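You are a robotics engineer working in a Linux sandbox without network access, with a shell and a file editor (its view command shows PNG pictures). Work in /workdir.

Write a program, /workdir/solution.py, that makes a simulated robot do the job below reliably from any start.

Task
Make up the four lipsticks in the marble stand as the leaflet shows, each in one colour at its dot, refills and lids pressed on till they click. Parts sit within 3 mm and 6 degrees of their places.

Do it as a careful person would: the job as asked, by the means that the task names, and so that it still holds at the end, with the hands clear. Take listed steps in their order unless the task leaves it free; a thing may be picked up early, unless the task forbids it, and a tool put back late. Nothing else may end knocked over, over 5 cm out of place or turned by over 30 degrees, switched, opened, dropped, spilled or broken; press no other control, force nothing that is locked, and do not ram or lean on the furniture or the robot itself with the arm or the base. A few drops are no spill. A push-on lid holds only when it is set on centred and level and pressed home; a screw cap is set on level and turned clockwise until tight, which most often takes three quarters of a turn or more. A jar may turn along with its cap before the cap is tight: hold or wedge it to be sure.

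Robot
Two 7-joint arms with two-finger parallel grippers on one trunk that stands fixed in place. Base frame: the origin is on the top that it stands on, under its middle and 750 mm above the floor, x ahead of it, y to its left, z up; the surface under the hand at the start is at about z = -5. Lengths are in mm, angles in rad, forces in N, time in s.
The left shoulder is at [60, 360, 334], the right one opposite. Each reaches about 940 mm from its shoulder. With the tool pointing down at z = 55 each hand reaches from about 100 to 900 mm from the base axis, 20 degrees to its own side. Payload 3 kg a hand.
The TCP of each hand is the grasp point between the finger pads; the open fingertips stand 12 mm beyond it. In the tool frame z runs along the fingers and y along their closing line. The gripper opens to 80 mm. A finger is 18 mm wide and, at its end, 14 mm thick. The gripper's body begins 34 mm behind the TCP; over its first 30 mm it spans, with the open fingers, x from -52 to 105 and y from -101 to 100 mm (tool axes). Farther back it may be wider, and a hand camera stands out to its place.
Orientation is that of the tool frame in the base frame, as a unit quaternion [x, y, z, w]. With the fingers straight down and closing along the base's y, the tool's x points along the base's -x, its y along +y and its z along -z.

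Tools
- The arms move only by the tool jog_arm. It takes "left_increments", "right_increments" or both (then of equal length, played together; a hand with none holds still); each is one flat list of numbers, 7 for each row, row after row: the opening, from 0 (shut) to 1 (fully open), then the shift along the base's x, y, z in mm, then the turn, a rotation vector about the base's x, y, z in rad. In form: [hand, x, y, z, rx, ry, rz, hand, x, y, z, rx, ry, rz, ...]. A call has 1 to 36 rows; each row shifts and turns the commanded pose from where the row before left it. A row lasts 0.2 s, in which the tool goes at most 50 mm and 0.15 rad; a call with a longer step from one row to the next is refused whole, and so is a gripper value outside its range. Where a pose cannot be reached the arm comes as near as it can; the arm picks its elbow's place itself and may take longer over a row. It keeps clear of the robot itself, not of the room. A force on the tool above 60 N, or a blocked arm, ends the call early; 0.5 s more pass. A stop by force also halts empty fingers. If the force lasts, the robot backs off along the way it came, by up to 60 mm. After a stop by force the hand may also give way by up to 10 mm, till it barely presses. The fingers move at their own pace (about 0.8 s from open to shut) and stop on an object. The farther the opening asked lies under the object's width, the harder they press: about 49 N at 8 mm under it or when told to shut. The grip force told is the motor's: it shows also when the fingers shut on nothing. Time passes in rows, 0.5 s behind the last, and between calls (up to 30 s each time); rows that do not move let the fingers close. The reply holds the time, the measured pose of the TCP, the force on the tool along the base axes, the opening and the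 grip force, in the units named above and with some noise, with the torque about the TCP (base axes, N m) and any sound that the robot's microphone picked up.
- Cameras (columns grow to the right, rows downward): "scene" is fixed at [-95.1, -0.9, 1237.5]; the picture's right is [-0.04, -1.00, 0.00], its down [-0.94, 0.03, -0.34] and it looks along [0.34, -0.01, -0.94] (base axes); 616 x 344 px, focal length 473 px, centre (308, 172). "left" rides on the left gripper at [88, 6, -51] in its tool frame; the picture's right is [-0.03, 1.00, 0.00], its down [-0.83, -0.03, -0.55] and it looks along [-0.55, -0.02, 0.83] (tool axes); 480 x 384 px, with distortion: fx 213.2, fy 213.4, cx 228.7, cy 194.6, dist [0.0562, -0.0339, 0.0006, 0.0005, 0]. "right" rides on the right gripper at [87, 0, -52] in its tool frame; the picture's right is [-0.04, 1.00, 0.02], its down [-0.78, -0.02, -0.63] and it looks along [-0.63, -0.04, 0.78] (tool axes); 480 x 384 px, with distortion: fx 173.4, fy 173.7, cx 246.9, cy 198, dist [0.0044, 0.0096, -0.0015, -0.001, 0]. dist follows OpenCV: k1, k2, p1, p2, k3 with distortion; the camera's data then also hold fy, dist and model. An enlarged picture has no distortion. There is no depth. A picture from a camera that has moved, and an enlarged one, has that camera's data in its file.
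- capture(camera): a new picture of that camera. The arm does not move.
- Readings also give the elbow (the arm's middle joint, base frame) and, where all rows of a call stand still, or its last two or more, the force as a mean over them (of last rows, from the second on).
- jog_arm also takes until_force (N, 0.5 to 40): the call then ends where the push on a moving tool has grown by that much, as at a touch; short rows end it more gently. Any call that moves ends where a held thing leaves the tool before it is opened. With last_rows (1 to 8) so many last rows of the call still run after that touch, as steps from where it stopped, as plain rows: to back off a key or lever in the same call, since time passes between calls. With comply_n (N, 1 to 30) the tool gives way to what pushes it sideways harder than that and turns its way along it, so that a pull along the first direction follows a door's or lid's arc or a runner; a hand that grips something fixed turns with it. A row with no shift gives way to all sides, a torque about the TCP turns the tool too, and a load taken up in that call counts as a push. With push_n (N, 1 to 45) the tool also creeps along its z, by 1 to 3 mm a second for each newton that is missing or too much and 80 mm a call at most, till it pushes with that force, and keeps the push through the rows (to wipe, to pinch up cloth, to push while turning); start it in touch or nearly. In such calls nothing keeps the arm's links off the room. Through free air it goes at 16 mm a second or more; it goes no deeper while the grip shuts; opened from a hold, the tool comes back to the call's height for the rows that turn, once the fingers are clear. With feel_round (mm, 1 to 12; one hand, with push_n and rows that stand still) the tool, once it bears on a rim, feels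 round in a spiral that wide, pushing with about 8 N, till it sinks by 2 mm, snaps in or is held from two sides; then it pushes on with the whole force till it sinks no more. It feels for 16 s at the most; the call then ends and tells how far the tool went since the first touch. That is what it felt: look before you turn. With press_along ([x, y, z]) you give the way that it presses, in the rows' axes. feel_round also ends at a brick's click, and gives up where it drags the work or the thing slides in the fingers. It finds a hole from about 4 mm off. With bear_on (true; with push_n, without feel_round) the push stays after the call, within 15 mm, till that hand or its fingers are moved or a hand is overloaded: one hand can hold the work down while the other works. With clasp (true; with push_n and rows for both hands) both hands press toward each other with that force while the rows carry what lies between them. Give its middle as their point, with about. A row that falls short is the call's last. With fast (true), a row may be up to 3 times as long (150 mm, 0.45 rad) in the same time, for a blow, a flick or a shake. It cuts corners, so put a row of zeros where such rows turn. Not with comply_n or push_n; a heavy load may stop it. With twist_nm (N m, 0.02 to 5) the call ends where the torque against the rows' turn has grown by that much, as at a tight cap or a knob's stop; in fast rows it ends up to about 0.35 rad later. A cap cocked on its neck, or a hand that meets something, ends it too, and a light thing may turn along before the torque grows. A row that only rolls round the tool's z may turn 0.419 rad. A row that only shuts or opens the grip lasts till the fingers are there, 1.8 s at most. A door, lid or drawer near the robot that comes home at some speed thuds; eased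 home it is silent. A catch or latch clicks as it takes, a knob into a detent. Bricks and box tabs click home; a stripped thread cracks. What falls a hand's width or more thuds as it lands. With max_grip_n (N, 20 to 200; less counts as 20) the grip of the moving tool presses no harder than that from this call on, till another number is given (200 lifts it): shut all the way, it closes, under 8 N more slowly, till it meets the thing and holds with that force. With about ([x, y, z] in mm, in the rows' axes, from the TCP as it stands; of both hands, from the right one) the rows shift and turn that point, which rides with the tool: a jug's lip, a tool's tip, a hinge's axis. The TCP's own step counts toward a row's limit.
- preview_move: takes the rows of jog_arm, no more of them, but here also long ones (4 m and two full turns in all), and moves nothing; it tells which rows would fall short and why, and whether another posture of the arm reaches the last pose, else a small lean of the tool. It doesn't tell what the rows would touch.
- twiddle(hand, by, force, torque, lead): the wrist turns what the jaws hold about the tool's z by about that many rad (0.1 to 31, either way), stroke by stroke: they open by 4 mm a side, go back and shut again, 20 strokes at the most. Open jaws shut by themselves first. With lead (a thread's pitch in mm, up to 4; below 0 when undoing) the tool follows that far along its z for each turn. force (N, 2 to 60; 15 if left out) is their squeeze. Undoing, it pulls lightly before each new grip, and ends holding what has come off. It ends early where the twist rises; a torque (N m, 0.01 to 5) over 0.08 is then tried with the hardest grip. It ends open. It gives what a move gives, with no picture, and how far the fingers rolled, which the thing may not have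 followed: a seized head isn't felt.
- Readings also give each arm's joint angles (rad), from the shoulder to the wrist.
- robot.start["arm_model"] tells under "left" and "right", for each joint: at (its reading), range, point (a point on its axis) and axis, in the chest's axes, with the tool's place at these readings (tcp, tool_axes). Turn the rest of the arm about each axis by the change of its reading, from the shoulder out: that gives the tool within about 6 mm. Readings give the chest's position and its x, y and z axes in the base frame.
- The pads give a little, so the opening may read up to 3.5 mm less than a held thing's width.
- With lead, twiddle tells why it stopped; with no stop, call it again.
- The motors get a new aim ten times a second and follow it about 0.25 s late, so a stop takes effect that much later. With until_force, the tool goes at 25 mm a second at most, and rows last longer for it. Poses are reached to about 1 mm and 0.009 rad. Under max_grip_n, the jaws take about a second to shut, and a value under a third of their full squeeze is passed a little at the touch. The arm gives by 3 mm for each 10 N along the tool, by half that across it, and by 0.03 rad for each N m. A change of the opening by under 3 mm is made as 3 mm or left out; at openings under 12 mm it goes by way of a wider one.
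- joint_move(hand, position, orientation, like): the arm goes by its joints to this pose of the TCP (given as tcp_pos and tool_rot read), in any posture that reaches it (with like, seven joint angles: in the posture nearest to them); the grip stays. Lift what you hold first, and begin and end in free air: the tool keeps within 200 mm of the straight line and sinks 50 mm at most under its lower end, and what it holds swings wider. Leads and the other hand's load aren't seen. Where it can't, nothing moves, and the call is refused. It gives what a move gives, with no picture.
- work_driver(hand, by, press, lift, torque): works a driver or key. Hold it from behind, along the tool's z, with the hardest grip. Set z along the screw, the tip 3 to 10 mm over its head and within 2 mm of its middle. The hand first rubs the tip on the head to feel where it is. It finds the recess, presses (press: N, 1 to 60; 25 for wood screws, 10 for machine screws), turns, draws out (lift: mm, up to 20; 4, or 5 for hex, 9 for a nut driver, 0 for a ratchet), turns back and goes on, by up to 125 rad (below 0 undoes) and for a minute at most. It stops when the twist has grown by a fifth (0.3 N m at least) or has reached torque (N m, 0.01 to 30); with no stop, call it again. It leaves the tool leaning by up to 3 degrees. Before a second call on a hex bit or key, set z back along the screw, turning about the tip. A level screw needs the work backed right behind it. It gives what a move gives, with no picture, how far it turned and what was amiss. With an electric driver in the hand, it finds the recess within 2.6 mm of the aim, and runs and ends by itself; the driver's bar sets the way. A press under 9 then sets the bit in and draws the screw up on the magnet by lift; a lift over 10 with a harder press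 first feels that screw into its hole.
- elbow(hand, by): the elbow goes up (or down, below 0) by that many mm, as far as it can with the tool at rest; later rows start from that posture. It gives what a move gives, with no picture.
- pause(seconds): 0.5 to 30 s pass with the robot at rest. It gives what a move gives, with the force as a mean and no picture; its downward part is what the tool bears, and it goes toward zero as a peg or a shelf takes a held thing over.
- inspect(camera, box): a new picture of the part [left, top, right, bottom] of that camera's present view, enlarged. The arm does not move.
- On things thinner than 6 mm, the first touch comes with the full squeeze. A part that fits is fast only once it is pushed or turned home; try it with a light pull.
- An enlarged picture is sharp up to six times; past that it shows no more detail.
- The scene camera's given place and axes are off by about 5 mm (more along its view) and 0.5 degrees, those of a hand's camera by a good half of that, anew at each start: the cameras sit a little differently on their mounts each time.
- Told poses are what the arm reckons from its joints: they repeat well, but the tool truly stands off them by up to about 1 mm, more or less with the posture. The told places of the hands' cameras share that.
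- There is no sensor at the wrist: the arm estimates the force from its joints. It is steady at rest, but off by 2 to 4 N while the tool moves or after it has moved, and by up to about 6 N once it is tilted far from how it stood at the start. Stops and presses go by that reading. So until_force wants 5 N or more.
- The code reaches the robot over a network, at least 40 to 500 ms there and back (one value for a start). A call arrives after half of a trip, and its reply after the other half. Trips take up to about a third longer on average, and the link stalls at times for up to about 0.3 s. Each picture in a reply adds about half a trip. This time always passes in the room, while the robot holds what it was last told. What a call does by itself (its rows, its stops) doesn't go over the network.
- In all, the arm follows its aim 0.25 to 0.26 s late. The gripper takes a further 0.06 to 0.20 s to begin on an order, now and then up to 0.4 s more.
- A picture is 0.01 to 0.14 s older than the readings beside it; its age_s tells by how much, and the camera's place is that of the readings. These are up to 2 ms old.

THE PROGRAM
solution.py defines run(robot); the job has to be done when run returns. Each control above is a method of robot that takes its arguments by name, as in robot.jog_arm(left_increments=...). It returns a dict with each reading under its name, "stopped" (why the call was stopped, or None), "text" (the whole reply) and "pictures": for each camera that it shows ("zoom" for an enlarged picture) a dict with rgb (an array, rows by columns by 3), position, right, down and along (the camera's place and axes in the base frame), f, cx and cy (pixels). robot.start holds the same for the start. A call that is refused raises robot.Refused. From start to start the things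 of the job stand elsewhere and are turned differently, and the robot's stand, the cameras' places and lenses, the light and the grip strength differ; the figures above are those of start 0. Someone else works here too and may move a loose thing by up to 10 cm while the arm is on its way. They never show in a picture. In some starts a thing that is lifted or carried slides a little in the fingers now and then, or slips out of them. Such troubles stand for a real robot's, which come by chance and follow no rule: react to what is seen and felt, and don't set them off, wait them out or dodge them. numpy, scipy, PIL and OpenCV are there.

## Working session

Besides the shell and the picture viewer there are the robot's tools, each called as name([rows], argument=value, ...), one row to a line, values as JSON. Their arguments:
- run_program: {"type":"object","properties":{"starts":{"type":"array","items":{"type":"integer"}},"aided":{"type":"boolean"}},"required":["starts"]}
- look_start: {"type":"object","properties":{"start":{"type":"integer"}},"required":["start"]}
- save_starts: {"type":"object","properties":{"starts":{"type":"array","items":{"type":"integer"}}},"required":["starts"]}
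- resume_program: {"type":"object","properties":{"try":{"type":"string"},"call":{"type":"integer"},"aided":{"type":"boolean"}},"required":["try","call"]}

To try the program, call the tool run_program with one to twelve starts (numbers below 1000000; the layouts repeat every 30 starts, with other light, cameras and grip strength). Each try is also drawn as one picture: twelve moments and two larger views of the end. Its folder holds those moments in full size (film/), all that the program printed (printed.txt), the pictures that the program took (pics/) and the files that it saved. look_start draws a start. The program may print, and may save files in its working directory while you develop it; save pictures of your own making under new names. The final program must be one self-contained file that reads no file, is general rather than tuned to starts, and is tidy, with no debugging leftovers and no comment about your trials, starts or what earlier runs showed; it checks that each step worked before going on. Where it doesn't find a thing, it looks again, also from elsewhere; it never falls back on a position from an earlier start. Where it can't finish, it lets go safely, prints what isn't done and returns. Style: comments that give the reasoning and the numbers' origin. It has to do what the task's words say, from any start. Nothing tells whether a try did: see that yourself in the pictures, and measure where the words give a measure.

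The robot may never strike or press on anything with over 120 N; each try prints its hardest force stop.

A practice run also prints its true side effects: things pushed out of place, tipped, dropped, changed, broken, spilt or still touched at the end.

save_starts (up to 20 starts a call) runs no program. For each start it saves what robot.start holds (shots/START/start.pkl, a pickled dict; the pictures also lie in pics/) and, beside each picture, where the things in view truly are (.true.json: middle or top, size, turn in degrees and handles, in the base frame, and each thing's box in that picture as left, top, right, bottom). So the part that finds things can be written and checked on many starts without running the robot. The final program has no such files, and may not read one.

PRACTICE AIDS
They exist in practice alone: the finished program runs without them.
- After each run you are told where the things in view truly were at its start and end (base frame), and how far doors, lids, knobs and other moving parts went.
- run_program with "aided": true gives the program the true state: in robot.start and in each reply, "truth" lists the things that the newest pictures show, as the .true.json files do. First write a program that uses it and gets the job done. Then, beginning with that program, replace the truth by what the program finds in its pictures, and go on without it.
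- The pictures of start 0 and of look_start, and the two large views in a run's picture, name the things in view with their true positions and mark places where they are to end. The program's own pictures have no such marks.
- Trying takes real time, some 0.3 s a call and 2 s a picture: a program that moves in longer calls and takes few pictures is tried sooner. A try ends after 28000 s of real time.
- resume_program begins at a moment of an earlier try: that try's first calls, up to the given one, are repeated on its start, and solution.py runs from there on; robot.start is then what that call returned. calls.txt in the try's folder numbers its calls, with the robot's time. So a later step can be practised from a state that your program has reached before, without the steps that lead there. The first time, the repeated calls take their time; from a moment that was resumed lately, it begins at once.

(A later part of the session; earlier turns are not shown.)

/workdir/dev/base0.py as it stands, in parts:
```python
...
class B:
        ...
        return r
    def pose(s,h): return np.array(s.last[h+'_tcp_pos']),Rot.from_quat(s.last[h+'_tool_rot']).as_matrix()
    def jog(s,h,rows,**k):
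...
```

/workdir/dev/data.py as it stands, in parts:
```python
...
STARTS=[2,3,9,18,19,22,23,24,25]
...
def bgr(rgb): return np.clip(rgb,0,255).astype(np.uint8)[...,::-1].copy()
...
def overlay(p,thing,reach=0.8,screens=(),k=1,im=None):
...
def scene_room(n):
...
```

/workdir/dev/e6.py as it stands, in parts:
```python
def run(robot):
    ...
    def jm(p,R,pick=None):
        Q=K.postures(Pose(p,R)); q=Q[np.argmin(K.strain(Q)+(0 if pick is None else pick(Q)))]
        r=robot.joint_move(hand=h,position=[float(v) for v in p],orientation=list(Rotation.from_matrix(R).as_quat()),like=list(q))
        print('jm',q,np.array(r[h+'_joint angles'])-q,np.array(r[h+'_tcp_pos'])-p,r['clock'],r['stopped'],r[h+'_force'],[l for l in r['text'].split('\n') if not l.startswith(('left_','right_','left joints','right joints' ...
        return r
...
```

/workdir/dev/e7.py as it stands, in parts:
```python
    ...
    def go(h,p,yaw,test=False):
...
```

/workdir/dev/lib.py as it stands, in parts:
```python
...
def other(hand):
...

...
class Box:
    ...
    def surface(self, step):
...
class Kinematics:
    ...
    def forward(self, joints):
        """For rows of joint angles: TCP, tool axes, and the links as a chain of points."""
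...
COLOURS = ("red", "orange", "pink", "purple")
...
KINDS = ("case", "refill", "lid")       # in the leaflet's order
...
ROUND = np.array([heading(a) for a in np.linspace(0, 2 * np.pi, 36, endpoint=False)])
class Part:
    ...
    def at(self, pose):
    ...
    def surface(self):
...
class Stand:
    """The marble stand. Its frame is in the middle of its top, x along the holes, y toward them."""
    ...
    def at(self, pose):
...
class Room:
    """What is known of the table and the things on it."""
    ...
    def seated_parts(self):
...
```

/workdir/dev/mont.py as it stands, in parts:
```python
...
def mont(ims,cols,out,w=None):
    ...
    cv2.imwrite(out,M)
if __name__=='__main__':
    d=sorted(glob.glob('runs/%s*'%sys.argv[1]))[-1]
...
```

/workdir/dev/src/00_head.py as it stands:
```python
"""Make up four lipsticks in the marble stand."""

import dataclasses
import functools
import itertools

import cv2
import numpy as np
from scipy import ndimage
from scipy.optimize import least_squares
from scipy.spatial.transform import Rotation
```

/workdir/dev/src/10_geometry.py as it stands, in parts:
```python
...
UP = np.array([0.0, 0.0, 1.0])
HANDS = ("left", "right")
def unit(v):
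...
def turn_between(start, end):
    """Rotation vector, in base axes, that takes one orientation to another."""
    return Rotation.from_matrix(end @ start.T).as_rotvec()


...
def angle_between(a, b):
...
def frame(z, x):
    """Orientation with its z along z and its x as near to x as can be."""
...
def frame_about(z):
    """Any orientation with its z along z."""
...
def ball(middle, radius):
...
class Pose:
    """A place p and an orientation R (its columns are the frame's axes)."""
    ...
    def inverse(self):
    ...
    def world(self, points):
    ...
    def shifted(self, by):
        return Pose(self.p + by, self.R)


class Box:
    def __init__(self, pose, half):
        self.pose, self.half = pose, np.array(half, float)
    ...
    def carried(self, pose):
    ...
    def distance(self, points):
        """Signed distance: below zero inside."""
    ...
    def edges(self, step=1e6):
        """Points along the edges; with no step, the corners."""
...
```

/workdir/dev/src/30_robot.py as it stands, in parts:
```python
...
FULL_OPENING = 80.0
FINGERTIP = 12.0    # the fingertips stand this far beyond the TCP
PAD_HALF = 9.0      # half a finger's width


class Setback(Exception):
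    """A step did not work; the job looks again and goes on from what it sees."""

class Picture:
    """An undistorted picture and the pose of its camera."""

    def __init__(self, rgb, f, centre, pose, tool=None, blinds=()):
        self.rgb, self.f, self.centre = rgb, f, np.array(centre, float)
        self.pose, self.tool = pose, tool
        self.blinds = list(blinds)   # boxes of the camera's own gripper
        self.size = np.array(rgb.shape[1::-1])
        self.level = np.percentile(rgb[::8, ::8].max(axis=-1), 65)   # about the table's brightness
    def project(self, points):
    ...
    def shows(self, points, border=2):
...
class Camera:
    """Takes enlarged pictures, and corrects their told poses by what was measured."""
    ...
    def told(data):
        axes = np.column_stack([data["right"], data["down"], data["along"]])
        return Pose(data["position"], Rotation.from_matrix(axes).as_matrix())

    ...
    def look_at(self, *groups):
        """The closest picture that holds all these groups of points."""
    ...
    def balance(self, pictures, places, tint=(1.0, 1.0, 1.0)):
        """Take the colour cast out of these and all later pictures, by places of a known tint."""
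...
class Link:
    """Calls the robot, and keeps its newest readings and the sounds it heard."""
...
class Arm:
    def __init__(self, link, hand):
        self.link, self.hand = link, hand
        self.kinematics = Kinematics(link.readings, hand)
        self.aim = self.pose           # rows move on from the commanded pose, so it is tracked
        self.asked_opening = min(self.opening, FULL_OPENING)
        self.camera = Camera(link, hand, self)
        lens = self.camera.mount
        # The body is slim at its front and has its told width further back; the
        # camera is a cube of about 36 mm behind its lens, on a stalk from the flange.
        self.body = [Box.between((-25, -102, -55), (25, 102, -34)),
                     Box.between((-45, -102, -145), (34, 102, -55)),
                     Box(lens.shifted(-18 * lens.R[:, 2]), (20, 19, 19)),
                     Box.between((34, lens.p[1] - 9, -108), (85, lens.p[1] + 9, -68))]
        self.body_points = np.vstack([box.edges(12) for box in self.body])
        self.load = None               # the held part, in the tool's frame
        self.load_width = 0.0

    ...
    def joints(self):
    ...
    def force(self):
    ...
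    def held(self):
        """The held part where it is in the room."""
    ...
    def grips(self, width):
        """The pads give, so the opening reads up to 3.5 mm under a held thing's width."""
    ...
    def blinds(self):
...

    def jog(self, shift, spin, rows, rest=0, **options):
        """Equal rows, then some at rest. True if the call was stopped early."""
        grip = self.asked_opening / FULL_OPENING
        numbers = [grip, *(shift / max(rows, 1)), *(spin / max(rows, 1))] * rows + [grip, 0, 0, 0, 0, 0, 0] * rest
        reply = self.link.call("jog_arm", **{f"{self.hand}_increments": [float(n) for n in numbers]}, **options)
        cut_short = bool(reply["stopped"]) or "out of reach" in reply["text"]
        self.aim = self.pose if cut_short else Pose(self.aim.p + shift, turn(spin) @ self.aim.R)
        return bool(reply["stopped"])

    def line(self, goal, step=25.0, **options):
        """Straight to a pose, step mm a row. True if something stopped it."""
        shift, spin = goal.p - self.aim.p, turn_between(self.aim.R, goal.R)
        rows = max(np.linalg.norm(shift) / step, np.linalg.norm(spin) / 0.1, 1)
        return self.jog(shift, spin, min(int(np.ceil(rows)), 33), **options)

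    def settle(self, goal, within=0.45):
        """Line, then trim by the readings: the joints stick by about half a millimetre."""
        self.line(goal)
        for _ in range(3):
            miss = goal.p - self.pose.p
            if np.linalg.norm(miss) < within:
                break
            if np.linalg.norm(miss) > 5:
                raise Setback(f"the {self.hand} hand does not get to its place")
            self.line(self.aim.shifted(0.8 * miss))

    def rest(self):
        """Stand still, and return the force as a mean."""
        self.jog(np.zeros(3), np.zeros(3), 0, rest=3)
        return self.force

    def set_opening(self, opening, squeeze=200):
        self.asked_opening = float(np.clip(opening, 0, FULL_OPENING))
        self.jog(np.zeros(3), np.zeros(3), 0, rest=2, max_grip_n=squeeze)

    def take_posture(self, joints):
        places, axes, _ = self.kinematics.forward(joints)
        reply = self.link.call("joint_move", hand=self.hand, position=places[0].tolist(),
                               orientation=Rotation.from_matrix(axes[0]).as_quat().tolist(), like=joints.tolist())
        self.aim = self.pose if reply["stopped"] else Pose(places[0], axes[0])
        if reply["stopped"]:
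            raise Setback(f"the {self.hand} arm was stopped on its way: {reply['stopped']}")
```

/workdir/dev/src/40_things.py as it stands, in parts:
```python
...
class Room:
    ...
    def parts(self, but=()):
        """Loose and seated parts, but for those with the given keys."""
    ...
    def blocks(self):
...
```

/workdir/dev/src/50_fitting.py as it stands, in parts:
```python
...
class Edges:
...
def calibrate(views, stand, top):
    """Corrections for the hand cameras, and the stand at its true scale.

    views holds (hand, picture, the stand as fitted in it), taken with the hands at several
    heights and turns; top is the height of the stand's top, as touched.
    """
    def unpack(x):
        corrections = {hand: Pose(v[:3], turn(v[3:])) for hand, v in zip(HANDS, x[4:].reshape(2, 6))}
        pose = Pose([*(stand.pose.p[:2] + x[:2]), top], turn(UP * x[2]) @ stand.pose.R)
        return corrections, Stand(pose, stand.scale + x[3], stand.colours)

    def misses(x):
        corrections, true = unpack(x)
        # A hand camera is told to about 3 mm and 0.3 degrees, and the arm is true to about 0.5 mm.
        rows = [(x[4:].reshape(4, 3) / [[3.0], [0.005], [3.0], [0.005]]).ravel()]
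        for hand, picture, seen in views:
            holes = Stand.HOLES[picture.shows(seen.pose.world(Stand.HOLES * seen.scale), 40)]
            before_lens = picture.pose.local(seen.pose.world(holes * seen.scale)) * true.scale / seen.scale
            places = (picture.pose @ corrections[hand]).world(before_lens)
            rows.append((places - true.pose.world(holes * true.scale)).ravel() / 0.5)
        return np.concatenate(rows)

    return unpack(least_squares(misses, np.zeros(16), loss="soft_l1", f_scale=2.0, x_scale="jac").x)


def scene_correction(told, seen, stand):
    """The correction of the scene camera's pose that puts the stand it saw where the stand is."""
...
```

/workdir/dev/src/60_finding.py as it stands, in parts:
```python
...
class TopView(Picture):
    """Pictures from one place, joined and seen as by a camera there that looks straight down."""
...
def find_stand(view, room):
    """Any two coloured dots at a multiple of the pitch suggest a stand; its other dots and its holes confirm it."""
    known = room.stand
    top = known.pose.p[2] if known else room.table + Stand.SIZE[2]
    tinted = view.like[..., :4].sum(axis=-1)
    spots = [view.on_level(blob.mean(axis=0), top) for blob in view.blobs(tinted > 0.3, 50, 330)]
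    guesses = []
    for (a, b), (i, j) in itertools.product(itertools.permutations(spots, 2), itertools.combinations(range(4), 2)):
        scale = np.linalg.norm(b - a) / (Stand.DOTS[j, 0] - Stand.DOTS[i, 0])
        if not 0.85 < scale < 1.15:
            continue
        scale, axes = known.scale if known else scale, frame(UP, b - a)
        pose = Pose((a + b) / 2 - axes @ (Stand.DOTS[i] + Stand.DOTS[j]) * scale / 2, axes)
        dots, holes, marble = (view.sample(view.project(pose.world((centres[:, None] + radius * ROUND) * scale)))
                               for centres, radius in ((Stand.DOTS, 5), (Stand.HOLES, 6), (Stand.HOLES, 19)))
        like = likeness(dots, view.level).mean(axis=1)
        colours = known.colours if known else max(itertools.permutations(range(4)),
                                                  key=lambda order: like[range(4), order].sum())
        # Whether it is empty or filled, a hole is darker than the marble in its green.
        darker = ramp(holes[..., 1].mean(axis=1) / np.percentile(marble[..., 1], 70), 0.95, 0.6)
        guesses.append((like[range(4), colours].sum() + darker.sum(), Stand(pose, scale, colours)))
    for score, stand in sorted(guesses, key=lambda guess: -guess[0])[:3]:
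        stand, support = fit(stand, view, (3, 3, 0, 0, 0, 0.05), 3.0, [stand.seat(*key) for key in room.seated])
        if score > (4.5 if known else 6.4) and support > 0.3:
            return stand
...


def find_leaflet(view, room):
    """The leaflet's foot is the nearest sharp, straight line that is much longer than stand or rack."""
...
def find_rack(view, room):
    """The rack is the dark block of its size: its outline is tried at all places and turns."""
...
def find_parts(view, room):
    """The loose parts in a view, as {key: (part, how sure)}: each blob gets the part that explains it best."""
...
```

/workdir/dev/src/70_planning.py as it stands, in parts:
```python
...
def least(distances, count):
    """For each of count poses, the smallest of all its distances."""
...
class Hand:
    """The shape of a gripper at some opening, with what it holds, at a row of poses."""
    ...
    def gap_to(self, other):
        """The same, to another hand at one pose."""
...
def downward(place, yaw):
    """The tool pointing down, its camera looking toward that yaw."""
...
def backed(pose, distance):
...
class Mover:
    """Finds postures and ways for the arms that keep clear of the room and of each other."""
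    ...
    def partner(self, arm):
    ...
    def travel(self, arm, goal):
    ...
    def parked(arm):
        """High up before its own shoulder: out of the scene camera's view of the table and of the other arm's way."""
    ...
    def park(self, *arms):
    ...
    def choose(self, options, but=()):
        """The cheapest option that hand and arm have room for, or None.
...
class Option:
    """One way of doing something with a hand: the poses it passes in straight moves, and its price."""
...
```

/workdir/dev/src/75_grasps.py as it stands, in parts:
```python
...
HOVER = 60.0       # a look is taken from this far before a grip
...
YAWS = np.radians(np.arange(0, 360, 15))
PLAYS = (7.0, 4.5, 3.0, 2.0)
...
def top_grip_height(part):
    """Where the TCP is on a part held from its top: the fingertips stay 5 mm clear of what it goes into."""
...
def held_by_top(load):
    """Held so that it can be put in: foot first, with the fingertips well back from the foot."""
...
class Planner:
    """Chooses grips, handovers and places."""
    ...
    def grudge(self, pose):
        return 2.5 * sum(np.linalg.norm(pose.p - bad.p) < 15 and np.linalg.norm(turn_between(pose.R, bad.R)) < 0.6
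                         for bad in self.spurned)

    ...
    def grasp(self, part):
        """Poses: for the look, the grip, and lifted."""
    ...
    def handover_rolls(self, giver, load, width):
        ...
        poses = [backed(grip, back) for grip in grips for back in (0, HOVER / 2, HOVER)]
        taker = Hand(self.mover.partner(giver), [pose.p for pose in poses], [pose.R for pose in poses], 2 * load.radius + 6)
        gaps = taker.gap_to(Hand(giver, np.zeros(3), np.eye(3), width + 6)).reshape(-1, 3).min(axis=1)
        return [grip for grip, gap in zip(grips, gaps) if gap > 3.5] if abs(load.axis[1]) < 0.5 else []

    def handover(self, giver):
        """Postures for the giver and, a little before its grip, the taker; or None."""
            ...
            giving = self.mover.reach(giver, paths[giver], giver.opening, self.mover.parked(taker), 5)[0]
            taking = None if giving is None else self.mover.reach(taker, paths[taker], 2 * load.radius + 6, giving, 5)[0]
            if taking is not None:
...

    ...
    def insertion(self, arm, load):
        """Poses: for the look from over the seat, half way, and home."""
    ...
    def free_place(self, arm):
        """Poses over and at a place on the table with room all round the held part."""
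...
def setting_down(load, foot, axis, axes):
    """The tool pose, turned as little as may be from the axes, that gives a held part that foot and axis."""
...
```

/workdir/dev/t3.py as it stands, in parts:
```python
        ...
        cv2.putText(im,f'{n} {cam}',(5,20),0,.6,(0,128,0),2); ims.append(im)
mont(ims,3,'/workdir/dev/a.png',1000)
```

```bash
cd /workdir/dev && python3 - <<'EOF'
p='src/30_robot.py'; s=open(p).read()
s=s.replace('''        self.aim = self.pose           # rows move on from the commanded pose, so it is tracked
''','')
a=s.index('    def jog(')
s=s[:a]+'''    def jog(self, shift, spin, rows, rest=0, **options):
        """Equal rows, then some at rest. True if the call was stopped early."""
        grip = self.asked_opening / FULL_OPENING
        numbers = [grip, *(shift / max(rows, 1)), *(spin / max(rows, 1))] * rows + [grip, 0, 0, 0, 0, 0, 0] * rest
        reply = self.link.call("jog_arm", **{f"{self.hand}_increments": [float(n) for n in numbers]}, **options)
        return bool(reply["stopped"])

    def line(self, goal, step=20.0, **options):
        """Straight to a pose, step mm a row. True if something stopped it.

        The rows count from the measured pose, so each move makes up for what the last fell short by.
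        """
        shift, spin = goal.p - self.pose.p, turn_between(self.pose.R, goal.R)
        rows = max(np.linalg.norm(shift) / step, np.linalg.norm(spin) / 0.1, 1)
        return self.jog(shift, spin, min(int(np.ceil(rows)), 33), **options)

    def feel_to(self, goal, step):
        """Slowly toward a pose until something is touched; how many mm were left."""
        way = unit(goal.p - self.pose.p)
        self.line(goal, step, until_force=TOUCH)
        return (goal.p - self.pose.p) @ way

    def set_opening(self, opening, squeeze=200):
        self.asked_opening = float(np.clip(opening, 0, FULL_OPENING))
        self.jog(np.zeros(3), np.zeros(3), 0, rest=2, max_grip_n=squeeze)

    def let_go(self, opening):
        for _ in range(3):   # the fingers can be late in starting
            self.set_opening(opening)
            if self.opening > self.asked_opening - 2.5:
                break
        self.load = None

    def close_on(self, part, width, squeeze=200):
        """Shut the fingers; if they meet that width, the part is the load, centred between the pads."""
        for _ in range(3):
            before = self.opening
            self.set_opening(0, squeeze)
            if before - self.opening < 0.5:
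                break
        if self.grips(width):
            load = part.at(self.pose.inverse() @ part.pose)
            axis = unit(load.axis * ([0, 1, 0] if abs(load.axis[1]) > 0.7 else [1, 0, 1]))
            foot = load.middle * [1, 0, 1] - axis * load.length / 2
            self.load, self.load_width = load.at(Pose(foot, frame_about(axis))), width

    def take_posture(self, joints):
        places, axes, _ = self.kinematics.forward(joints)
        reply = self.link.call("joint_move", hand=self.hand, position=places[0].tolist(),
                               orientation=Rotation.from_matrix(axes[0]).as_quat().tolist(), like=joints.tolist())
        if reply["stopped"]:
            raise Setback(f"the {self.hand} arm was stopped on its way: {reply['stopped']}")
'''
s=s.replace('''PAD_HALF = 9.0      # half a finger's width
''','''PAD_HALF = 9.0      # half a finger's width
TOUCH = 7.0         # N; the force reading drifts by up to 4 N in a move
STIFFNESS = 3.3     # N for each mm that the arm gives along the tool
''')
open(p,'w').write(s)
p='src/10_geometry.py'; s=open(p).read()
s=s.replace('''        return Pose(self.p + by, self.R)
''','''        return Pose(self.p + by, self.R)

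    def near(self, other, mm, rad):
        return np.linalg.norm(self.p - other.p) < mm and np.linalg.norm(turn_between(self.R, other.R)) < rad
''')
open(p,'w').write(s)
p='src/75_grasps.py'; s=open(p).read()
s=s.replace('''        return 2.5 * sum(np.linalg.norm(pose.p - bad.p) < 15 and np.linalg.norm(turn_between(pose.R, bad.R)) < 0.6
                         for bad in self.spurned)''','''        return 2.5 * sum(pose.near(bad, 15, 0.6) for bad in self.spurned)''')
s=s.replace('''        taker = Hand(self.mover.partner(giver), [pose.p for pose in poses], [pose.R for pose in poses], 2 * load.radius + 6)
        gaps = taker.gap_to(Hand(giver, np.zeros(3), np.eye(3), width + 6)).reshape(-1, 3).min(axis=1)
''','''        places, axes = [pose.p for pose in poses], [pose.R for pose in poses]
        gaps = least([Hand(self.mover.partner(giver), places, axes, 2 * (load.radius + play)).gap_to(
            Hand(giver, np.zeros(3), np.eye(3), width + 2 * play)) for play in (0, PLAYS[0])], len(grips))
''').replace("paths[taker], 2 * load.radius + 6, giving, 5)","paths[taker], 40, giving, 5)")
open(p,'w').write(s)
p='src/60_finding.py'; s=open(p).read()
s=s.replace('''        scale, axes = known.scale if known else scale, frame(UP, b - a)
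        pose = Pose((a + b) / 2 - axes @ (Stand.DOTS[i] + Stand.DOTS[j]) * scale / 2, axes)
''','''        axes = frame(UP, b - a)
        pose = Pose((a + b) / 2 - axes @ (Stand.DOTS[i] + Stand.DOTS[j]) * scale / 2, axes)
        if known:   # its size then tells its distance
            pose.p, scale = view.pose.p + (pose.p - view.pose.p) * known.scale / scale, known.scale
''').replace("stand, support = fit(stand, view, (3, 3, 0, 0, 0, 0.05)","stand, support = fit(stand, view, (9, 9, 9, 0, 0, 0.05)")
open(p,'w').write(s)
EOF
cat > src/80_eyes.py <<'EOF'


# ------------------------------------------------------------------- looking

WORK_AREA = np.array([(-60.0, -600.0), (720.0, 600.0)])   # all of the table that the arms can work on
TABLE_TINT = (0.97, 1.0, 1.04)                            # the grey table, next to the marble's white


def spread(low, high, z, step):
    return np.array(list(itertools.product(np.arange(low[0], high[0], step), np.arange(low[1], high[1], step), [z])))


def marble(stand):
    return stand.pose.world(spread((-100, -28), (100, 28), 0, 4) * stand.scale)


class Eyes:
    """Keeps the room's model true to what the cameras see."""

    def __init__(self, link, planner):
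        self.planner, self.mover, self.room = planner, planner.mover, planner.room
        self.scene = Camera(link, "scene")

    def overview(self, camera):
        return camera.tiles(spread(*WORK_AREA, self.room.table, 40), 0.85)

    def top_view(self, pictures, middle=None, radius=0.0):
        if middle is None:
            return TopView(pictures, *WORK_AREA, self.room.table + 10, 0.8)
        return TopView(pictures, middle[:2] - radius, middle[:2] + radius, self.room.table + 10, 0.6 if radius < 150 else 0.8)

    def go_and_see(self, place, heights, arms=None, yaws=YAWS):
        """Bring a hand's camera over a place. Returns that arm, or None if none gets there."""
        option = self.planner.view(place, heights, arms, yaws)
        if option:
            self.mover.go(option)
        return option and option.arm

    def note_blocks(self, view):
        room = self.room
        room.stand = room.stand or find_stand(view, room)
        room.leaflet = room.leaflet or find_leaflet(view, room)
        if room.stand and room.leaflet:
            room.rack = find_rack(view, room) or room.rack

    def note_stand(self, seen):
        """It may have been moved, but not up or down."""
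        self.room.stand = seen.at(Pose([*seen.pose.p[:2], self.room.stand.pose.p[2]], frame(UP, seen.pose.R[:, 0])))

    def note_parts(self, view):
        """Parts that are wholly in the view replace what was known of them and of their places."""
        noted = []
        for key, (part, _) in find_parts(view, self.room).items():
            columns, rows = np.int32(np.clip(view.project(part.surface()), 0, view.size - 1)).T
            if np.mean(view.valid[rows, columns] & view.shows(part.surface())) > 0.9 and key not in self.room.seated:
                self.room.loose = {other.key: other for other in self.room.loose.values() if part.distance(other.middle) > 4}
                self.room.loose[key] = part
                noted.append(key)
        return noted

    def get_to_know(self):
        """Find everything, and measure the cameras, the set's scale and the table's height."""
        room, middle = self.room, spread((150, -300), (450, 300), self.room.table, 10)
        room.stand = room.leaflet = room.rack = None
        self.mover.park(*self.mover.arms)
        tiles = self.overview(self.scene)
        self.scene.balance(tiles, middle, TABLE_TINT)
        view = self.top_view(tiles)
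        self.note_blocks(view)
        for arm in self.mover.arms:
            if not (room.stand and room.leaflet and room.rack) and self.go_and_see(np.array([400.0, 0, 0]), [400], [arm], [0]):
                pictures = self.overview(arm.camera)
                arm.camera.balance(pictures, middle, TABLE_TINT)
                self.note_blocks(self.top_view(pictures))
        if not (room.stand and room.leaflet):
            raise Setback("the stand or the leaflet is not to be seen")
        self.note_parts(view)
        self.calibrate_hands()

        self.mover.park(*self.mover.arms)
        picture = self.scene.look_at(ball(room.stand.middle, 160))
        seen = find_stand(self.top_view([picture], room.stand.middle, 200), room)
        if seen:
            self.scene.balance(tiles + [picture], marble(seen))
            self.scene.correction = scene_correction(picture.pose, seen, room.stand)
            for tile in tiles:
                tile.pose = tile.pose @ self.scene.correction
            view = self.top_view(tiles)
            room.leaflet, room.loose = find_leaflet(view, room) or room.leaflet, {}
            self.note_blocks(view)
            self.note_parts(view)

    def calibrate_hands(self):
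        """Each hand looks at the stand from high up, then from lower down and turned either way."""
        room, views = self.room, []
        for arm in self.mover.arms:
            facing = np.arctan2(*(room.stand.middle - arm.kinematics.shoulder)[1::-1])
            for heights, turns in (((230, 190), (0, -0.4, 0.4)), ((115, 160), (1.3, 1.0, 1.6)), ((115, 160), (-1.3, -1.0, -1.6))):
                if self.go_and_see(room.stand.middle, heights, [arm], facing + np.array(turns)):
                    picture, seen = self.sight_stand(arm)
                    views.append((arm.hand, picture, seen))
                    room.stand = seen
        corrections, stand, worst = calibrate(views, room.stand, self.touch_stand(self.mover.arms[-1]))
        if worst > 2.5 or len(views) < 5:
            raise Setback("the hands' views of the stand do not agree")
        room.stand, room.table = stand, stand.pose.p[2] - Stand.SIZE[2] * stand.scale
        for arm in self.mover.arms:
            arm.camera.correction = corrections[arm.hand]

    def sight_stand(self, arm):
        for radius in (130, 300):
            middle = self.room.stand.middle
            picture = arm.camera.look_at(middle + (self.room.stand.box.edges() - middle) * radius / 115,
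                                         middle + (radius - 80) * ROUND)
            if not self.room.seated:
                arm.camera.balance([picture], marble(self.room.stand))
            seen = find_stand(self.top_view([picture], middle, radius + 15), self.room)
            if seen:
                return picture, fit(seen, picture, (5, 5, 5, 0.005, 0.005, 0.03), 2.0, self.room.seated_parts())[0]
        raise Lost("the stand is not where it was")

    def touch_stand(self, arm):
        """The height of the stand's top, by a light touch of the shut fingers between its dots."""
        spot = self.room.stand.pose.world([0, -8, TIP_REACH])
        option = self.mover.choose([Option(arm, [downward(spot + lift * UP, yaw) for lift in (70, 8)], plays=(5.0,))
                                    for yaw in YAWS])
        if not option:
            raise Setback("there is no room to touch the stand")
        arm.set_opening(0)
        self.mover.go(option)
        arm.line(Pose(spot + 20 * UP, option.poses[0].R))
        left = arm.feel_to(Pose(spot - 18 * UP, option.poses[0].R), 2.0)
        top = arm.pose.p[2] - TIP_REACH
        arm.line(option.poses[0])
        arm.set_opening(FULL_OPENING / 2)
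        if left < 1.5:
            raise Setback("the fingers did not meet the stand")
        return top

    def survey(self):
        """With the arms out of the way, all things anew from the scene camera."""
        self.mover.park(*self.mover.arms)
        view = self.top_view(self.overview(self.scene))
        seen = find_stand(view, self.room)
        if seen and not seen.pose.near(self.room.stand.pose, 8, 0.02):
            self.note_stand(seen)
        self.note_blocks(view)
        self.note_parts(view)

    def missing(self):
        there = self.room.seated | set(self.room.loose) | {arm.load.key for arm in self.mover.arms if arm.load}
        return set(itertools.product(KINDS, range(4))) - there

    def look_round(self, place):
        place = np.array([*place[:2], self.room.table])
        arm = self.go_and_see(place, (210, 280))
        if arm:
            self.note_parts(self.top_view(arm.camera.tiles(place + 150 * ROUND, 1.0), place, 210))

    def search(self, wanted):
        """The hands look over the table, first under the scene camera, to which a case there is only a glare."""
        spots = [(170, 120), (170, -120), (400, 0), (400, 250), (400, -250), (260, 420), (260, -400),
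                 (20, 150), (20, -150), (580, 400), (580, -330)]
        for spot in sorted(spots, key=lambda spot: np.linalg.norm(spot - self.scene.pose.p[:2] - [150, 0])):
            if wanted & self.missing():
                self.look_round(spot)

    def look_closely(self, arm, key):
        """The part before the hand, to a fraction of a millimetre, and its neighbours."""
        room, expected = self.room, self.room.loose[key]
        picture = arm.camera.look_at(ball(expected.middle, 55))
        if room.rack and room.rack.box.distance(expected.middle) < 45:
            rack, support = fit(room.rack, picture, (2, 2, 0, 0, 0, 0.01), 4.0, room.parts() + [room.stand.box])
            room.rack = rack if support > 0.5 else room.rack
        del room.loose[key]
        known = key in self.note_parts(self.top_view([picture], expected.middle, 110))
        if known or all(other.distance(expected.middle) > 4 for other in room.loose.values()):
            part, support = fit(room.loose.get(key, expected), picture, (3, 3, 0.4, 0.02, 0.02, 0.1), 2.0 if known else 5.0,
                                room.blocks() + room.parts([key]))
            if support > (0.3 if known else 0.6):
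                room.loose[key] = part
                return
        room.loose.pop(key, None)
        self.look_round(expected.middle)
        raise Setback(f"the {expected} is not where it was")

    def see_load(self, holder, picture):
        """How the part really sits in the fingers; it may have slid or swung between the pads."""
        expected, axes = holder.held, holder.pose.R
        screens = [box.carried(holder.pose) for box in holder.blinds()]
        best, best_support = None, 0.0
        for slide in [np.zeros(3), *(7 * ROUND[::6, [0, 2, 1]])]:
            part, support = fit(expected.at(expected.pose.shifted(axes @ slide)), picture,
                                (5, 1.5, 5, 0.02, 0.2, 0.02), 4.0, screens, axes)
            if support > best_support + 0.02:
                best, best_support = part, support
            if best_support > 0.8:
                break
        if best_support < 0.45:
            raise Setback(f"the {expected} is not to be made out in the {holder.hand} hand")
        moved = np.cross(best.middle - expected.middle, unit(expected.middle - picture.pose.p))
        if np.linalg.norm(moved) < 1.5 and angle_between(best.axis, expected.axis) < 0.04:
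            # It has not slid, so the grip tells its distance from the lens as well as its size does.
            best = fit(expected, picture, (0.7, 0.7, 1.0, 0.01, 0.02, 0.01), 2.0, screens, axes)[0]
        holder.load = best.at(holder.pose.inverse() @ best.pose)

    def see_stand(self, arm, picture, screens):
        stand, support = fit(self.room.stand, picture, (4, 4, 1, 0.002, 0.002, 0.03), 5.0, screens)
        if support < 0.5:
            self.note_stand(self.sight_stand(arm)[1])
            raise Setback("the stand has been moved")
        self.note_stand(stand)
        return stand

    def see_seat(self, arm):
        """Where the held part's foot has to go. Part and seat are in one picture, so the camera's errors cancel."""
        room, (kind, colour) = self.room, arm.load.key
        hole = room.stand.seat("case", colour).middle
        picture = arm.camera.look_at(ball(hole, 48), ball(arm.held.middle, arm.load.length / 2 + 8))
        self.see_load(arm, picture)
        stand = self.see_stand(arm, picture, room.parts() + [arm.held])
        foot = stand.seat(kind, colour).pose.p
        if kind == "case":
            return foot
        # The case has nearly a millimetre of play in its hole.
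        expected = stand.seat(KINDS[KINDS.index(kind) - 1], colour)
        below, support = fit(expected, picture, (1, 1, 0, 0, 0, 0), 3.0, [stand.box, arm.held] + room.parts([expected.key]))
        if support < 0.3:
            raise Setback(f"the {expected} is not to be seen in its place")
        return foot + below.pose.p - expected.pose.p

    def sits_home(self, arm, key):
        room = self.room
        seat = room.stand.seat(*key)
        picture = arm.camera.look_at(ball(room.stand.seat("case", key[1]).middle, 48), ball(seat.middle, 36))
        stand = self.see_stand(arm, picture, room.parts() + [seat])
        seat = stand.seat(*key)
        part, support = fit(seat, picture, (1, 1, 5, 0.02, 0.02, 0), 4.0, [stand.box] + room.parts([key]))
        return support > 0.4 and part.pose.near(seat.pose, 2.5, 0.08)
EOF
cat > src/90_job.py <<'EOF'


# ------------------------------------------------------------------- the job

HARDEST_PRESS = 50.0   # N; a click takes up to 42, and the robot stops by itself at 60
MOST_SETBACKS = 9      # for one part


class Job:
    def __init__(self, robot):
        self.link, self.room = Link(robot), Room()
        self.arms = [Arm(self.link, hand) for hand in HANDS]
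        self.mover = Mover(self.arms, self.room)
        self.planner = Planner(self.mover)
        self.eyes = Eyes(self.link, self.planner)
        self.setbacks = collections.Counter()
        self.stale = False   # whether the whole table wants a new look

    def check_hold(self, arm):
        if arm.load and not arm.grips(arm.load_width):
            part = arm.load
            arm.let_go(FULL_OPENING / 2)
            raise Setback(f"the {part} has slipped out of the {arm.hand} hand")

    def pick(self, key):
        """Take a loose part, by a grip chosen anew after a close look at it."""
        for looks in range(4):
            option = self.planner.grasp(self.room.loose[key])
            if not option:
                raise Blocked(f"there is no room to grip the {self.room.loose[key]}")
            arm, (hover, grip, clear, lifted) = option.arm, option.poses
            arm.let_go(option.opening)
            if looks and arm.pose.near(hover, 20, 0.3):
                break
            self.mover.go(option)
            if looks < 3:
                self.planner.spurned.append(grip)
                self.eyes.look_closely(arm, key)
                self.planner.spurned.pop()
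        part = self.room.loose[key]
        arm.line(backed(grip, 42))
        if arm.feel_to(grip, 5.0) < 3:
            arm.close_on(part, option.width, option.squeeze)
        if not arm.load:
            self.planner.spurned.append(grip)
            arm.let_go(option.opening)
            arm.line(hover)
            raise Setback(f"the {arm.hand} hand did not get hold of the {part}")
        del self.room.loose[key]
        for goal, step in ((clear, 5.0), (lifted, 15.0)):
            arm.line(goal, step)
        self.check_hold(arm)

    def put_down(self, arm):
        """Set the held part on a free piece of the table, from where it can be taken in a better grip."""
        option = self.planner.free_place(arm)
        if not option:
            raise Setback(f"there is no free place for the {arm.load}")
        above, down = option.poses
        self.mover.go(option)
        self.check_hold(arm)
        arm.line(down.shifted(20 * UP))
        arm.feel_to(down.shifted(-4 * UP), 2.5)
        self.room.loose[arm.load.key] = arm.held
        arm.let_go(option.opening)
        arm.line(above)

    def hand_over(self, giver):
        """A part that was taken by its foot goes to the other hand, which takes it by its top."""
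        taker = self.mover.partner(giver)
        postures = self.planner.handover(giver)
        if not postures:
            return self.put_down(giver)
        width = 2 * giver.load.radius
        self.mover.park(taker)
        taker.let_go(width + 2 * PLAYS[0])
        for arm, posture in zip((giver, taker), postures):
            self.mover.travel(arm, posture)
            self.check_hold(giver)
        hover = taker.pose
        self.eyes.see_load(giver, taker.camera.look_at(ball(giver.held.middle, 42)))
        part = giver.held
        grip = Pose(part.pose.world(UP * top_grip_height(part)), frame(-part.axis, hover.R[:, 0]))
        gap = Hand(taker, grip.p, grip.R, taker.opening).gap_to(Hand(giver, giver.pose.p, giver.pose.R, giver.opening))[0]
        if gap < 2 or not hover.near(backed(grip, HOVER), 25, 0.25):
            raise Setback(f"the {part} has shifted in the {giver.hand} hand")
        taker.line(backed(grip, 42))
        if taker.feel_to(grip, 5.0) < 3:
            taker.close_on(part, width)
        if not taker.load:
            taker.let_go(width + 2 * PLAYS[0])
            taker.line(backed(grip, HOVER))
            raise Setback(f"the {taker.hand} hand did not get hold of the {part}")
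        giver.let_go(width + 2 * PLAYS[1])
        giver.line(backed(giver.pose, 40))
        self.check_hold(taker)

    def press(self, arm, heard, unloaded):
        """Push down, 2 mm and so about 7 N more each time, until it clicks; then take the push off."""
        def clicked():
            return any("snap" in sound or "click" in sound for sound in self.link.sounds[heard:])

        def push():
            return arm.force[2] - unloaded

        for _ in range(12):
            if clicked() or push() > HARDEST_PRESS - 3:
                break
            arm.jog(-2 * UP, np.zeros(3), 2, rest=2)
        arm.jog(UP * max(push() - 2, 0) / STIFFNESS, np.zeros(3), 3)
        return clicked()

    def insert(self, arm):
        part, option = arm.load, self.planner.insertion(arm, arm.load)
        if not option:
            return self.put_down(arm)
        above, _, planned = option.poses
        self.mover.go(option)
        self.check_hold(arm)
        self.planner.spurned.append(planned)
        foot = self.eyes.see_seat(arm)
        home = setting_down(arm.load, foot, UP, planned.R)
        if not (held_by_top(arm.load) and home.near(planned, 5, 0.06)):
            self.planner.spurned.pop()
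            raise Setback(f"the {part} has shifted in the {arm.hand} hand")
        mouth = self.planner.mouth(part)
        arm.line(home.shifted((mouth + 10) * UP))
        arm.line(home.shifted((mouth + 3) * UP), 4.0, rest=2)
        self.check_hold(arm)
        heard, unloaded = len(self.link.sounds), arm.force[2]
        arm.feel_to(home.shifted(-4 * UP), 2.5)
        # Holes, cases and sleeves are all over 14 mm deep; the clicks lie in the last few.
        gone_in = arm.pose.p[2] - home.p[2] < (3 if part.kind == "case" else 9)
        if not gone_in or (part.kind != "case" and not self.press(arm, heard, unloaded)):
            arm.line(Pose([*arm.pose.p[:2], above.p[2]], arm.pose.R), 8.0)
            raise Setback(f"the {part} did not " + ("click" if gone_in else "go in"))
        arm.let_go(option.opening)
        self.planner.spurned.pop()
        self.room.seated.add(part.key)
        arm.line(arm.pose.shifted(HOVER * UP), 12.0)
        if not self.eyes.sits_home(arm, part.key):
            self.room.seated.remove(part.key)
            raise Setback(f"the {part} does not sit in its place")

    def next_part(self, keys):
        """Lying parts next to the stand go first, before tall ones in it are in the hand's way."""
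        def rank(key):
            part = self.room.loose[key]
            option = self.planner.grasp(part)
            return (not option, self.setbacks[key] // 3, bool(option) and option.squeeze < 200,
                    abs(part.axis[2]) > 0.75, self.room.stand.box.distance(part.middle))
        return min(keys, key=rank)

    def bring_home(self, key):
        """From wherever the part is: take it, turn it over or shift it as needed, and put it in."""
        for _ in range(8):
            holder = next((arm for arm in self.arms if arm.load), None)
            if not holder:
                try:
                    self.pick(key)
                except Blocked:
                    self.make_room(key)
            elif holder.load.key != key or self.setbacks[key] % 4 == 3:
                self.setbacks[key] += holder.load.key == key   # a grip that keeps failing is given up once
                self.put_down(holder)
            elif held_by_top(holder.load):
                self.insert(holder)
            else:
                self.hand_over(holder)
            if key in self.room.seated:
                return
        raise Setback("no grip leads on")

    def make_room(self, key):
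        part = self.room.loose[key]
        neighbours = [other for other in self.room.loose.values() if 0 < other.distance(part.middle) < 110]
        if not neighbours:
            raise Lost(f"there is no room to grip the {part}")
        self.pick(min(neighbours, key=lambda other: other.distance(part.middle)).key)

    def find_all(self):
        """Every part has to be known, if only so that no hand runs into it."""
        wanted = {key for key in self.eyes.missing() if self.setbacks[key] < MOST_SETBACKS}
        if self.stale:
            self.eyes.survey()
            self.stale = False
        self.eyes.search(wanted)
        for key in wanted & self.eyes.missing():
            self.setbacks[key] += MOST_SETBACKS // 3
            self.stale = True

    def recover(self, setback):
        """Note what the hands still hold, and lift them clear."""
        print(f"Setback: {setback}.")
        for arm in self.arms:
            if arm.load and not arm.grips(arm.load_width):
                arm.let_go(FULL_OPENING / 2)
            if arm.pose.p[2] < self.room.table + 110:
                arm.line(Pose([*arm.pose.p[:2], self.room.table + 120], arm.pose.R))
        self.stale |= isinstance(setback, Lost) or bool(self.eyes.missing())

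    def do_step(self, kind):
        """One step of the leaflet: all four parts of a kind."""
        earlier = KINDS[:KINDS.index(kind)]
        while True:
            keys = [(kind, colour) for colour in range(4)
                    if (kind, colour) not in self.room.seated and self.setbacks[kind, colour] < MOST_SETBACKS
                    and all((below, colour) in self.room.seated for below in earlier)]
            if not keys:
                return
            key = next((arm.load.key for arm in self.arms if arm.load and arm.load.key in keys), None)
            try:
                if self.stale or not key:
                    self.find_all()
                if key or set(keys) & set(self.room.loose):
                    key = key or self.next_part([k for k in keys if k in self.room.loose])
                    self.bring_home(key)
            except Setback as setback:
                self.setbacks[key or keys[0]] += 1
                self.recover(setback)

    def prepare(self):
        for _ in range(3):
            try:
                for arm in self.arms:
                    arm.line(Pose([*arm.pose.p[:2], 400], arm.pose.R), 40.0)
                self.eyes.get_to_know()
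                return True
            except Setback as setback:
                print(f"Setback: {setback}.")
        return False

    def finish(self):
        """Leave nothing in the hands, take them clear, and tell what is not done."""
        for arm in self.arms:
            try:
                if arm.load:
                    self.put_down(arm)
                self.mover.park(arm)
            except Setback as setback:
                self.recover(setback)
        undone = [f"{COLOURS[colour]} {kind}" for kind in KINDS for colour in range(4) if (kind, colour) not in self.room.seated]
        print("Not in place: " + ", ".join(undone) + "." if undone else "All four lipsticks are made up.")


def run(robot):
    job = Job(robot)
    if job.prepare():
        for kind in KINDS:
            job.do_step(kind)
    job.finish()
EOF
python3 - <<'EOF'
p='src/30_robot.py'; s=open(p).read()
s=s.replace('''class Picture:''','''class Lost(Setback):
    """The room is not as it was thought to be, so all of it has to be looked at again."""


class Blocked(Setback):
    """No grip on a part has room."""


class Picture:''')
open(p,'w').write(s)
p='src/00_head.py'; s=open(p).read()
s=s.replace("import dataclasses","import collections\nimport dataclasses")
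open(p,'w').write(s)
p='src/80_eyes.py'; s=open(p).read()
s=s.replace('''white

''','''white
TIP_REACH = FINGERTIP + 0.4                               # the TCP over a surface when a touch stops it

''',1)
open(p,'w').write(s)
p='src/50_fitting.py'; s=open(p).read()
s=s.replace('''    return unpack(least_squares(misses, np.zeros(16), loss="soft_l1", f_scale=2.0, x_scale="jac").x)''','''    result = least_squares(misses, np.zeros(16), loss="soft_l1", f_scale=2.0, x_scale="jac")
    return *unpack(result.x), 0.5 * np.abs(result.fun[12:]).max(initial=0)''').replace("and the stand at its true scale.","the stand at its true scale, and the worst miss in mm.")
open(p,'w').write(s)
EOF
cat > dbg.py <<'EOF'


# ---- development logging (not part of the final program)
import pickle, time, traceback
_LOG = open('log.txt', 'w', buffering=1); _PICS = []; _J = {}; _N = [0]
np.set_printoptions(precision=1, suppress=True, linewidth=200)
def _log(*a): print(*a, file=_LOG)
_call = Link.call
def _c(self, control, **k):
    _N[0] += 1
    try: r = _call(self, control, **k)
    except Setback as e: _log('   #%d REFUSED' % _N[0], e); raise
    h = k.get('hand') or next((x[:-11] for x in k if x.endswith('_increments')), None)
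    if h:
        extra = [l[:150] for l in r['text'].splitlines() if l.startswith('heard') or 'reach' in l or 'short' in l]
        dq = ' dq %.2f' % np.abs(np.array(r[h + '_joint angles']) - k['like']).max() if 'like' in k else ''
        _log('   #%d %.0fs %s %s' % (_N[0], r['clock'], control[:3], h[0]), np.array(r[h + '_tcp_pos']), 'F', np.array(r[h + '_force']), 'o', r[h + '_opening'], dq, (r['stopped'] or '')[:70], *extra)
    return r
Link.call = _c
_take = Camera.take
def _t(self, *a, **k):
    p = _take(self, *a, **k); p.fits = []; p.number = len(_PICS); p.cam = self.name; p.call = _N[0]
    room = _J['job'].room; p.room = pickle.dumps(_plain(room)); _PICS.append(p); return p
Camera.take = _t
def _plain(o):
    if isinstance(o, (Pose, Box, Part, Stand, Rack, Leaflet, Room, Picture)):
        return {'__c': type(o).__name__, **{k: _plain(np.uint8(np.clip(v, 0, 255)) if k == 'rgb' else v) for k, v in vars(o).items()}}
    if isinstance(o, (list, tuple)): return type(o)(_plain(v) for v in o)
    if isinstance(o, dict): return {k: _plain(v) for k, v in o.items()}
    return o
_fit = fit
def fit(thing, picture, slack, reach=4.0, screens=(), axes=np.eye(3)):
    r = _fit(thing, picture, slack, reach, screens, axes)
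    if hasattr(picture, 'fits'):
        picture.fits.append((r[0], list(screens), thing))
        _log('  fit pic%d' % picture.number, thing if isinstance(thing, Part) else type(thing).__name__, 'sup %.2f' % r[1], 'd', (r[0].middle - thing.middle) @ axes, 'rot', np.degrees(turn_between(thing.pose.R, r[0].pose.R)) @ axes)
    return r
def _wrap(cls, name):
    f = getattr(cls, name)
    def g(self, *a, **k):
        t = time.process_time(); show = lambda v: v.hand if isinstance(v, Arm) else str(v)[:60] if isinstance(v, (Part, tuple, Setback, np.ndarray, set)) else ''
        if cls is not Planner: _log(name.upper() if cls is Job else ' ' + name, *map(show, a))
        r = f(self, *a, **k)
        if cls is Planner: _log('  plan', name, *map(show, a), '->', 'none' if r is None else '%s cost %.1f w %.1f o %.1f z %s x %s' % (r.arm.hand, r.cost, r.width, r.opening, r.poses[0].R[:, 2], r.poses[0].R[:, 0]) if isinstance(r, Option) else 'ok', '%.1fs' % (time.process_time() - t))
        if name == 'note_parts': _log('    ', '; '.join('%s %s %s' % (p, p.middle.round().astype(int), p.axis) for p in map(self.room.loose.get, r) if p))
        return r
    setattr(cls, name, g)
for _n in 'pick put_down hand_over insert recover make_room press'.split(): _wrap(Job, _n)
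for _n in 'note_parts survey look_round look_closely see_seat sits_home touch_stand'.split(): _wrap(Eyes, _n)
for _n in 'grasp handover free_place view'.split(): _wrap(Planner, _n)
_init = Job.__init__
def _i(self, robot): _J['job'] = self; _init(self, robot)
Job.__init__ = _i
_run = run
def run(robot):
    try: _run(robot)
    except Exception: _log(traceback.format_exc()); raise
    finally: pickle.dump(_plain(_PICS), open('looks.pkl', 'wb'))
EOF
cat > show.py <<'EOF'
from data import *
import lib
def revive(o):
    if isinstance(o,dict) and '__c' in o:
        x=object.__new__(getattr(lib,o['__c'])); x.__dict__.update({k:np.float32(v) if k=='rgb' else revive(v) for k,v in o.items() if k!='__c'}); return x
    if isinstance(o,(list,tuple)): return type(o)(revive(v) for v in o)
    if isinstance(o,dict): return {k:revive(v) for k,v in o.items()}
    return o
def looks(run):
    P=revive(pickle.load(open(sorted(glob.glob('/workdir/runs/%s/looks.pkl'%run))[-1],'rb')))
    for p in P: p.room=revive(pickle.loads(p.room))
    return P
def draw(p):
    im=bgr(p.rgb); last={}
    for t,s,_ in p.fits: last[str(t) if isinstance(t,Part) else type(t)]=(t,s)
    for t,s in last.values(): im=overlay(p,t,screens=s,im=im)
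    cv2.putText(im,str(p.number),(5,25),0,.8,(0,255,255),2); return im
if __name__=='__main__':
    P=looks(sys.argv[1]); ids=[int(i) for i in sys.argv[2].split(',')]; c=min(len(ids),4)
    mont([draw(P[i]) for i in ids],c,'/workdir/dev/a.png',int(sys.argv[3]) if len(sys.argv)>3 else 360*c)
EOF
cat > mock.py <<'EOF'
from data import *
class FakeLink:
    def __init__(s,n): s.start=pickle.load(open(f'/workdir/shots/{n%30}/start.pkl','rb')); s.readings=dict(s.start); s.sounds=[]; s.n=0
    def call(s,c,**k):
        if c=='capture': return s.start
        if c=='joint_move':
            h=k['hand']; s.n+=1; s.readings.update({h+'_tcp_pos':k['position'],h+'_tool_rot':k['orientation'],h+'_joint angles':k['like']})
        return dict(stopped=None,text='')
def rig(n,room):
    link=FakeLink(n); arms=[Arm(link,h) for h in HANDS]; m=Mover(arms,room)
    for a in arms: a.take_posture(m.parked(a))
    return link,arms,m,Planner(m)
def put(arm,pose):
    Q=arm.kinematics.postures(pose); arm.take_posture(Q[np.argmin(np.linalg.norm(Q-arm.joints,axis=1))])
if __name__=='__main__':
  import time
  for n in [int(a) for a in sys.argv[1:]] or STARTS:
    d,room,T=scene_room(n); room.loose={k:p for k,(p,_) in find_parts(TopView(T,*WORK_AREA,room.table+10,.8),room).items()}
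    link,arms,m,pl=rig(n,room); job=object.__new__(Job); job.room=room; job.planner=pl; job.setbacks=collections.Counter(); out=[]; t0=time.time()
    for kind in KINDS:
        while (keys:=[k for k in room.loose if k[0]==kind]):
            key=job.next_part(keys); part=room.loose[key]; o=pl.grasp(part)
            if not o: out.append(f'NOGRASP {part}'); del room.loose[key]; continue
            a=o.arm; link.readings[a.hand+'_opening']=o.opening; m.go(o); del room.loose[key]
            a.load=part.at(o.poses[1].inverse()@part.pose); a.load_width=link.readings[a.hand+'_opening']=o.width; put(a,o.poses[-1]); s=f'{kind[0]}{key[1]}{a.hand[0].upper()}{o.cost:.1f}'+('E' if o.squeeze<200 else '')
            if not held_by_top(a.load):
                h=pl.handover(a)
                if not h:
                    f=pl.free_place(a); m.go(f); room.loose[key]=a.load.at(f.poses[1]@a.load.pose); a.load=None; out.append(s+'>down'); 
                    if len(out)>20: break
                    continue
                b=m.partner(a); link.readings[b.hand+'_opening']=36; m.travel(a,h[0]); m.travel(b,h[1]); put(b,backed(b.pose,-HOVER)); b.load=a.held.at(b.pose.inverse()@a.held.pose); a.load=None; s+='h%d'%a.pose.p[2]; put(a,backed(a.pose,40)); a=b
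            i=pl.insertion(a,a.load); m.go(i); a.load=None; room.seated.add(key); put(a,i.poses[2].shifted(60*UP)); out.append(s+'/%.1f'%i.cost)
        room.seated|={(kind,c) for c in range(4)}
    print(n,*out,'moves',link.n,'%.0fs'%(time.time()-t0))
EOF
python3 mock.py 3 9
```

```text
Traceback (most recent call last):
  File "/workdir/dev/mock.py", line 18, in <module>
    d,room,T=scene_room(n); room.loose={k:p for k,(p,_) in find_parts(TopView(T,*WORK_AREA,room.table+10,.8),room).items()}
             ~~~~~~~~~~^^^
  File "/workdir/dev/data.py", line 72, in scene_room
    d=calibrated(n); room=Room(); T=d['tag']('tile'); S=d['stand']
  File "/workdir/dev/data.py", line 40, in calibrated
    C,T=calibrate(views,S,np.mean(list(d['touch'].values()))-12.4)
    ^^^
ValueError: too many values to unpack (expected 2)
```

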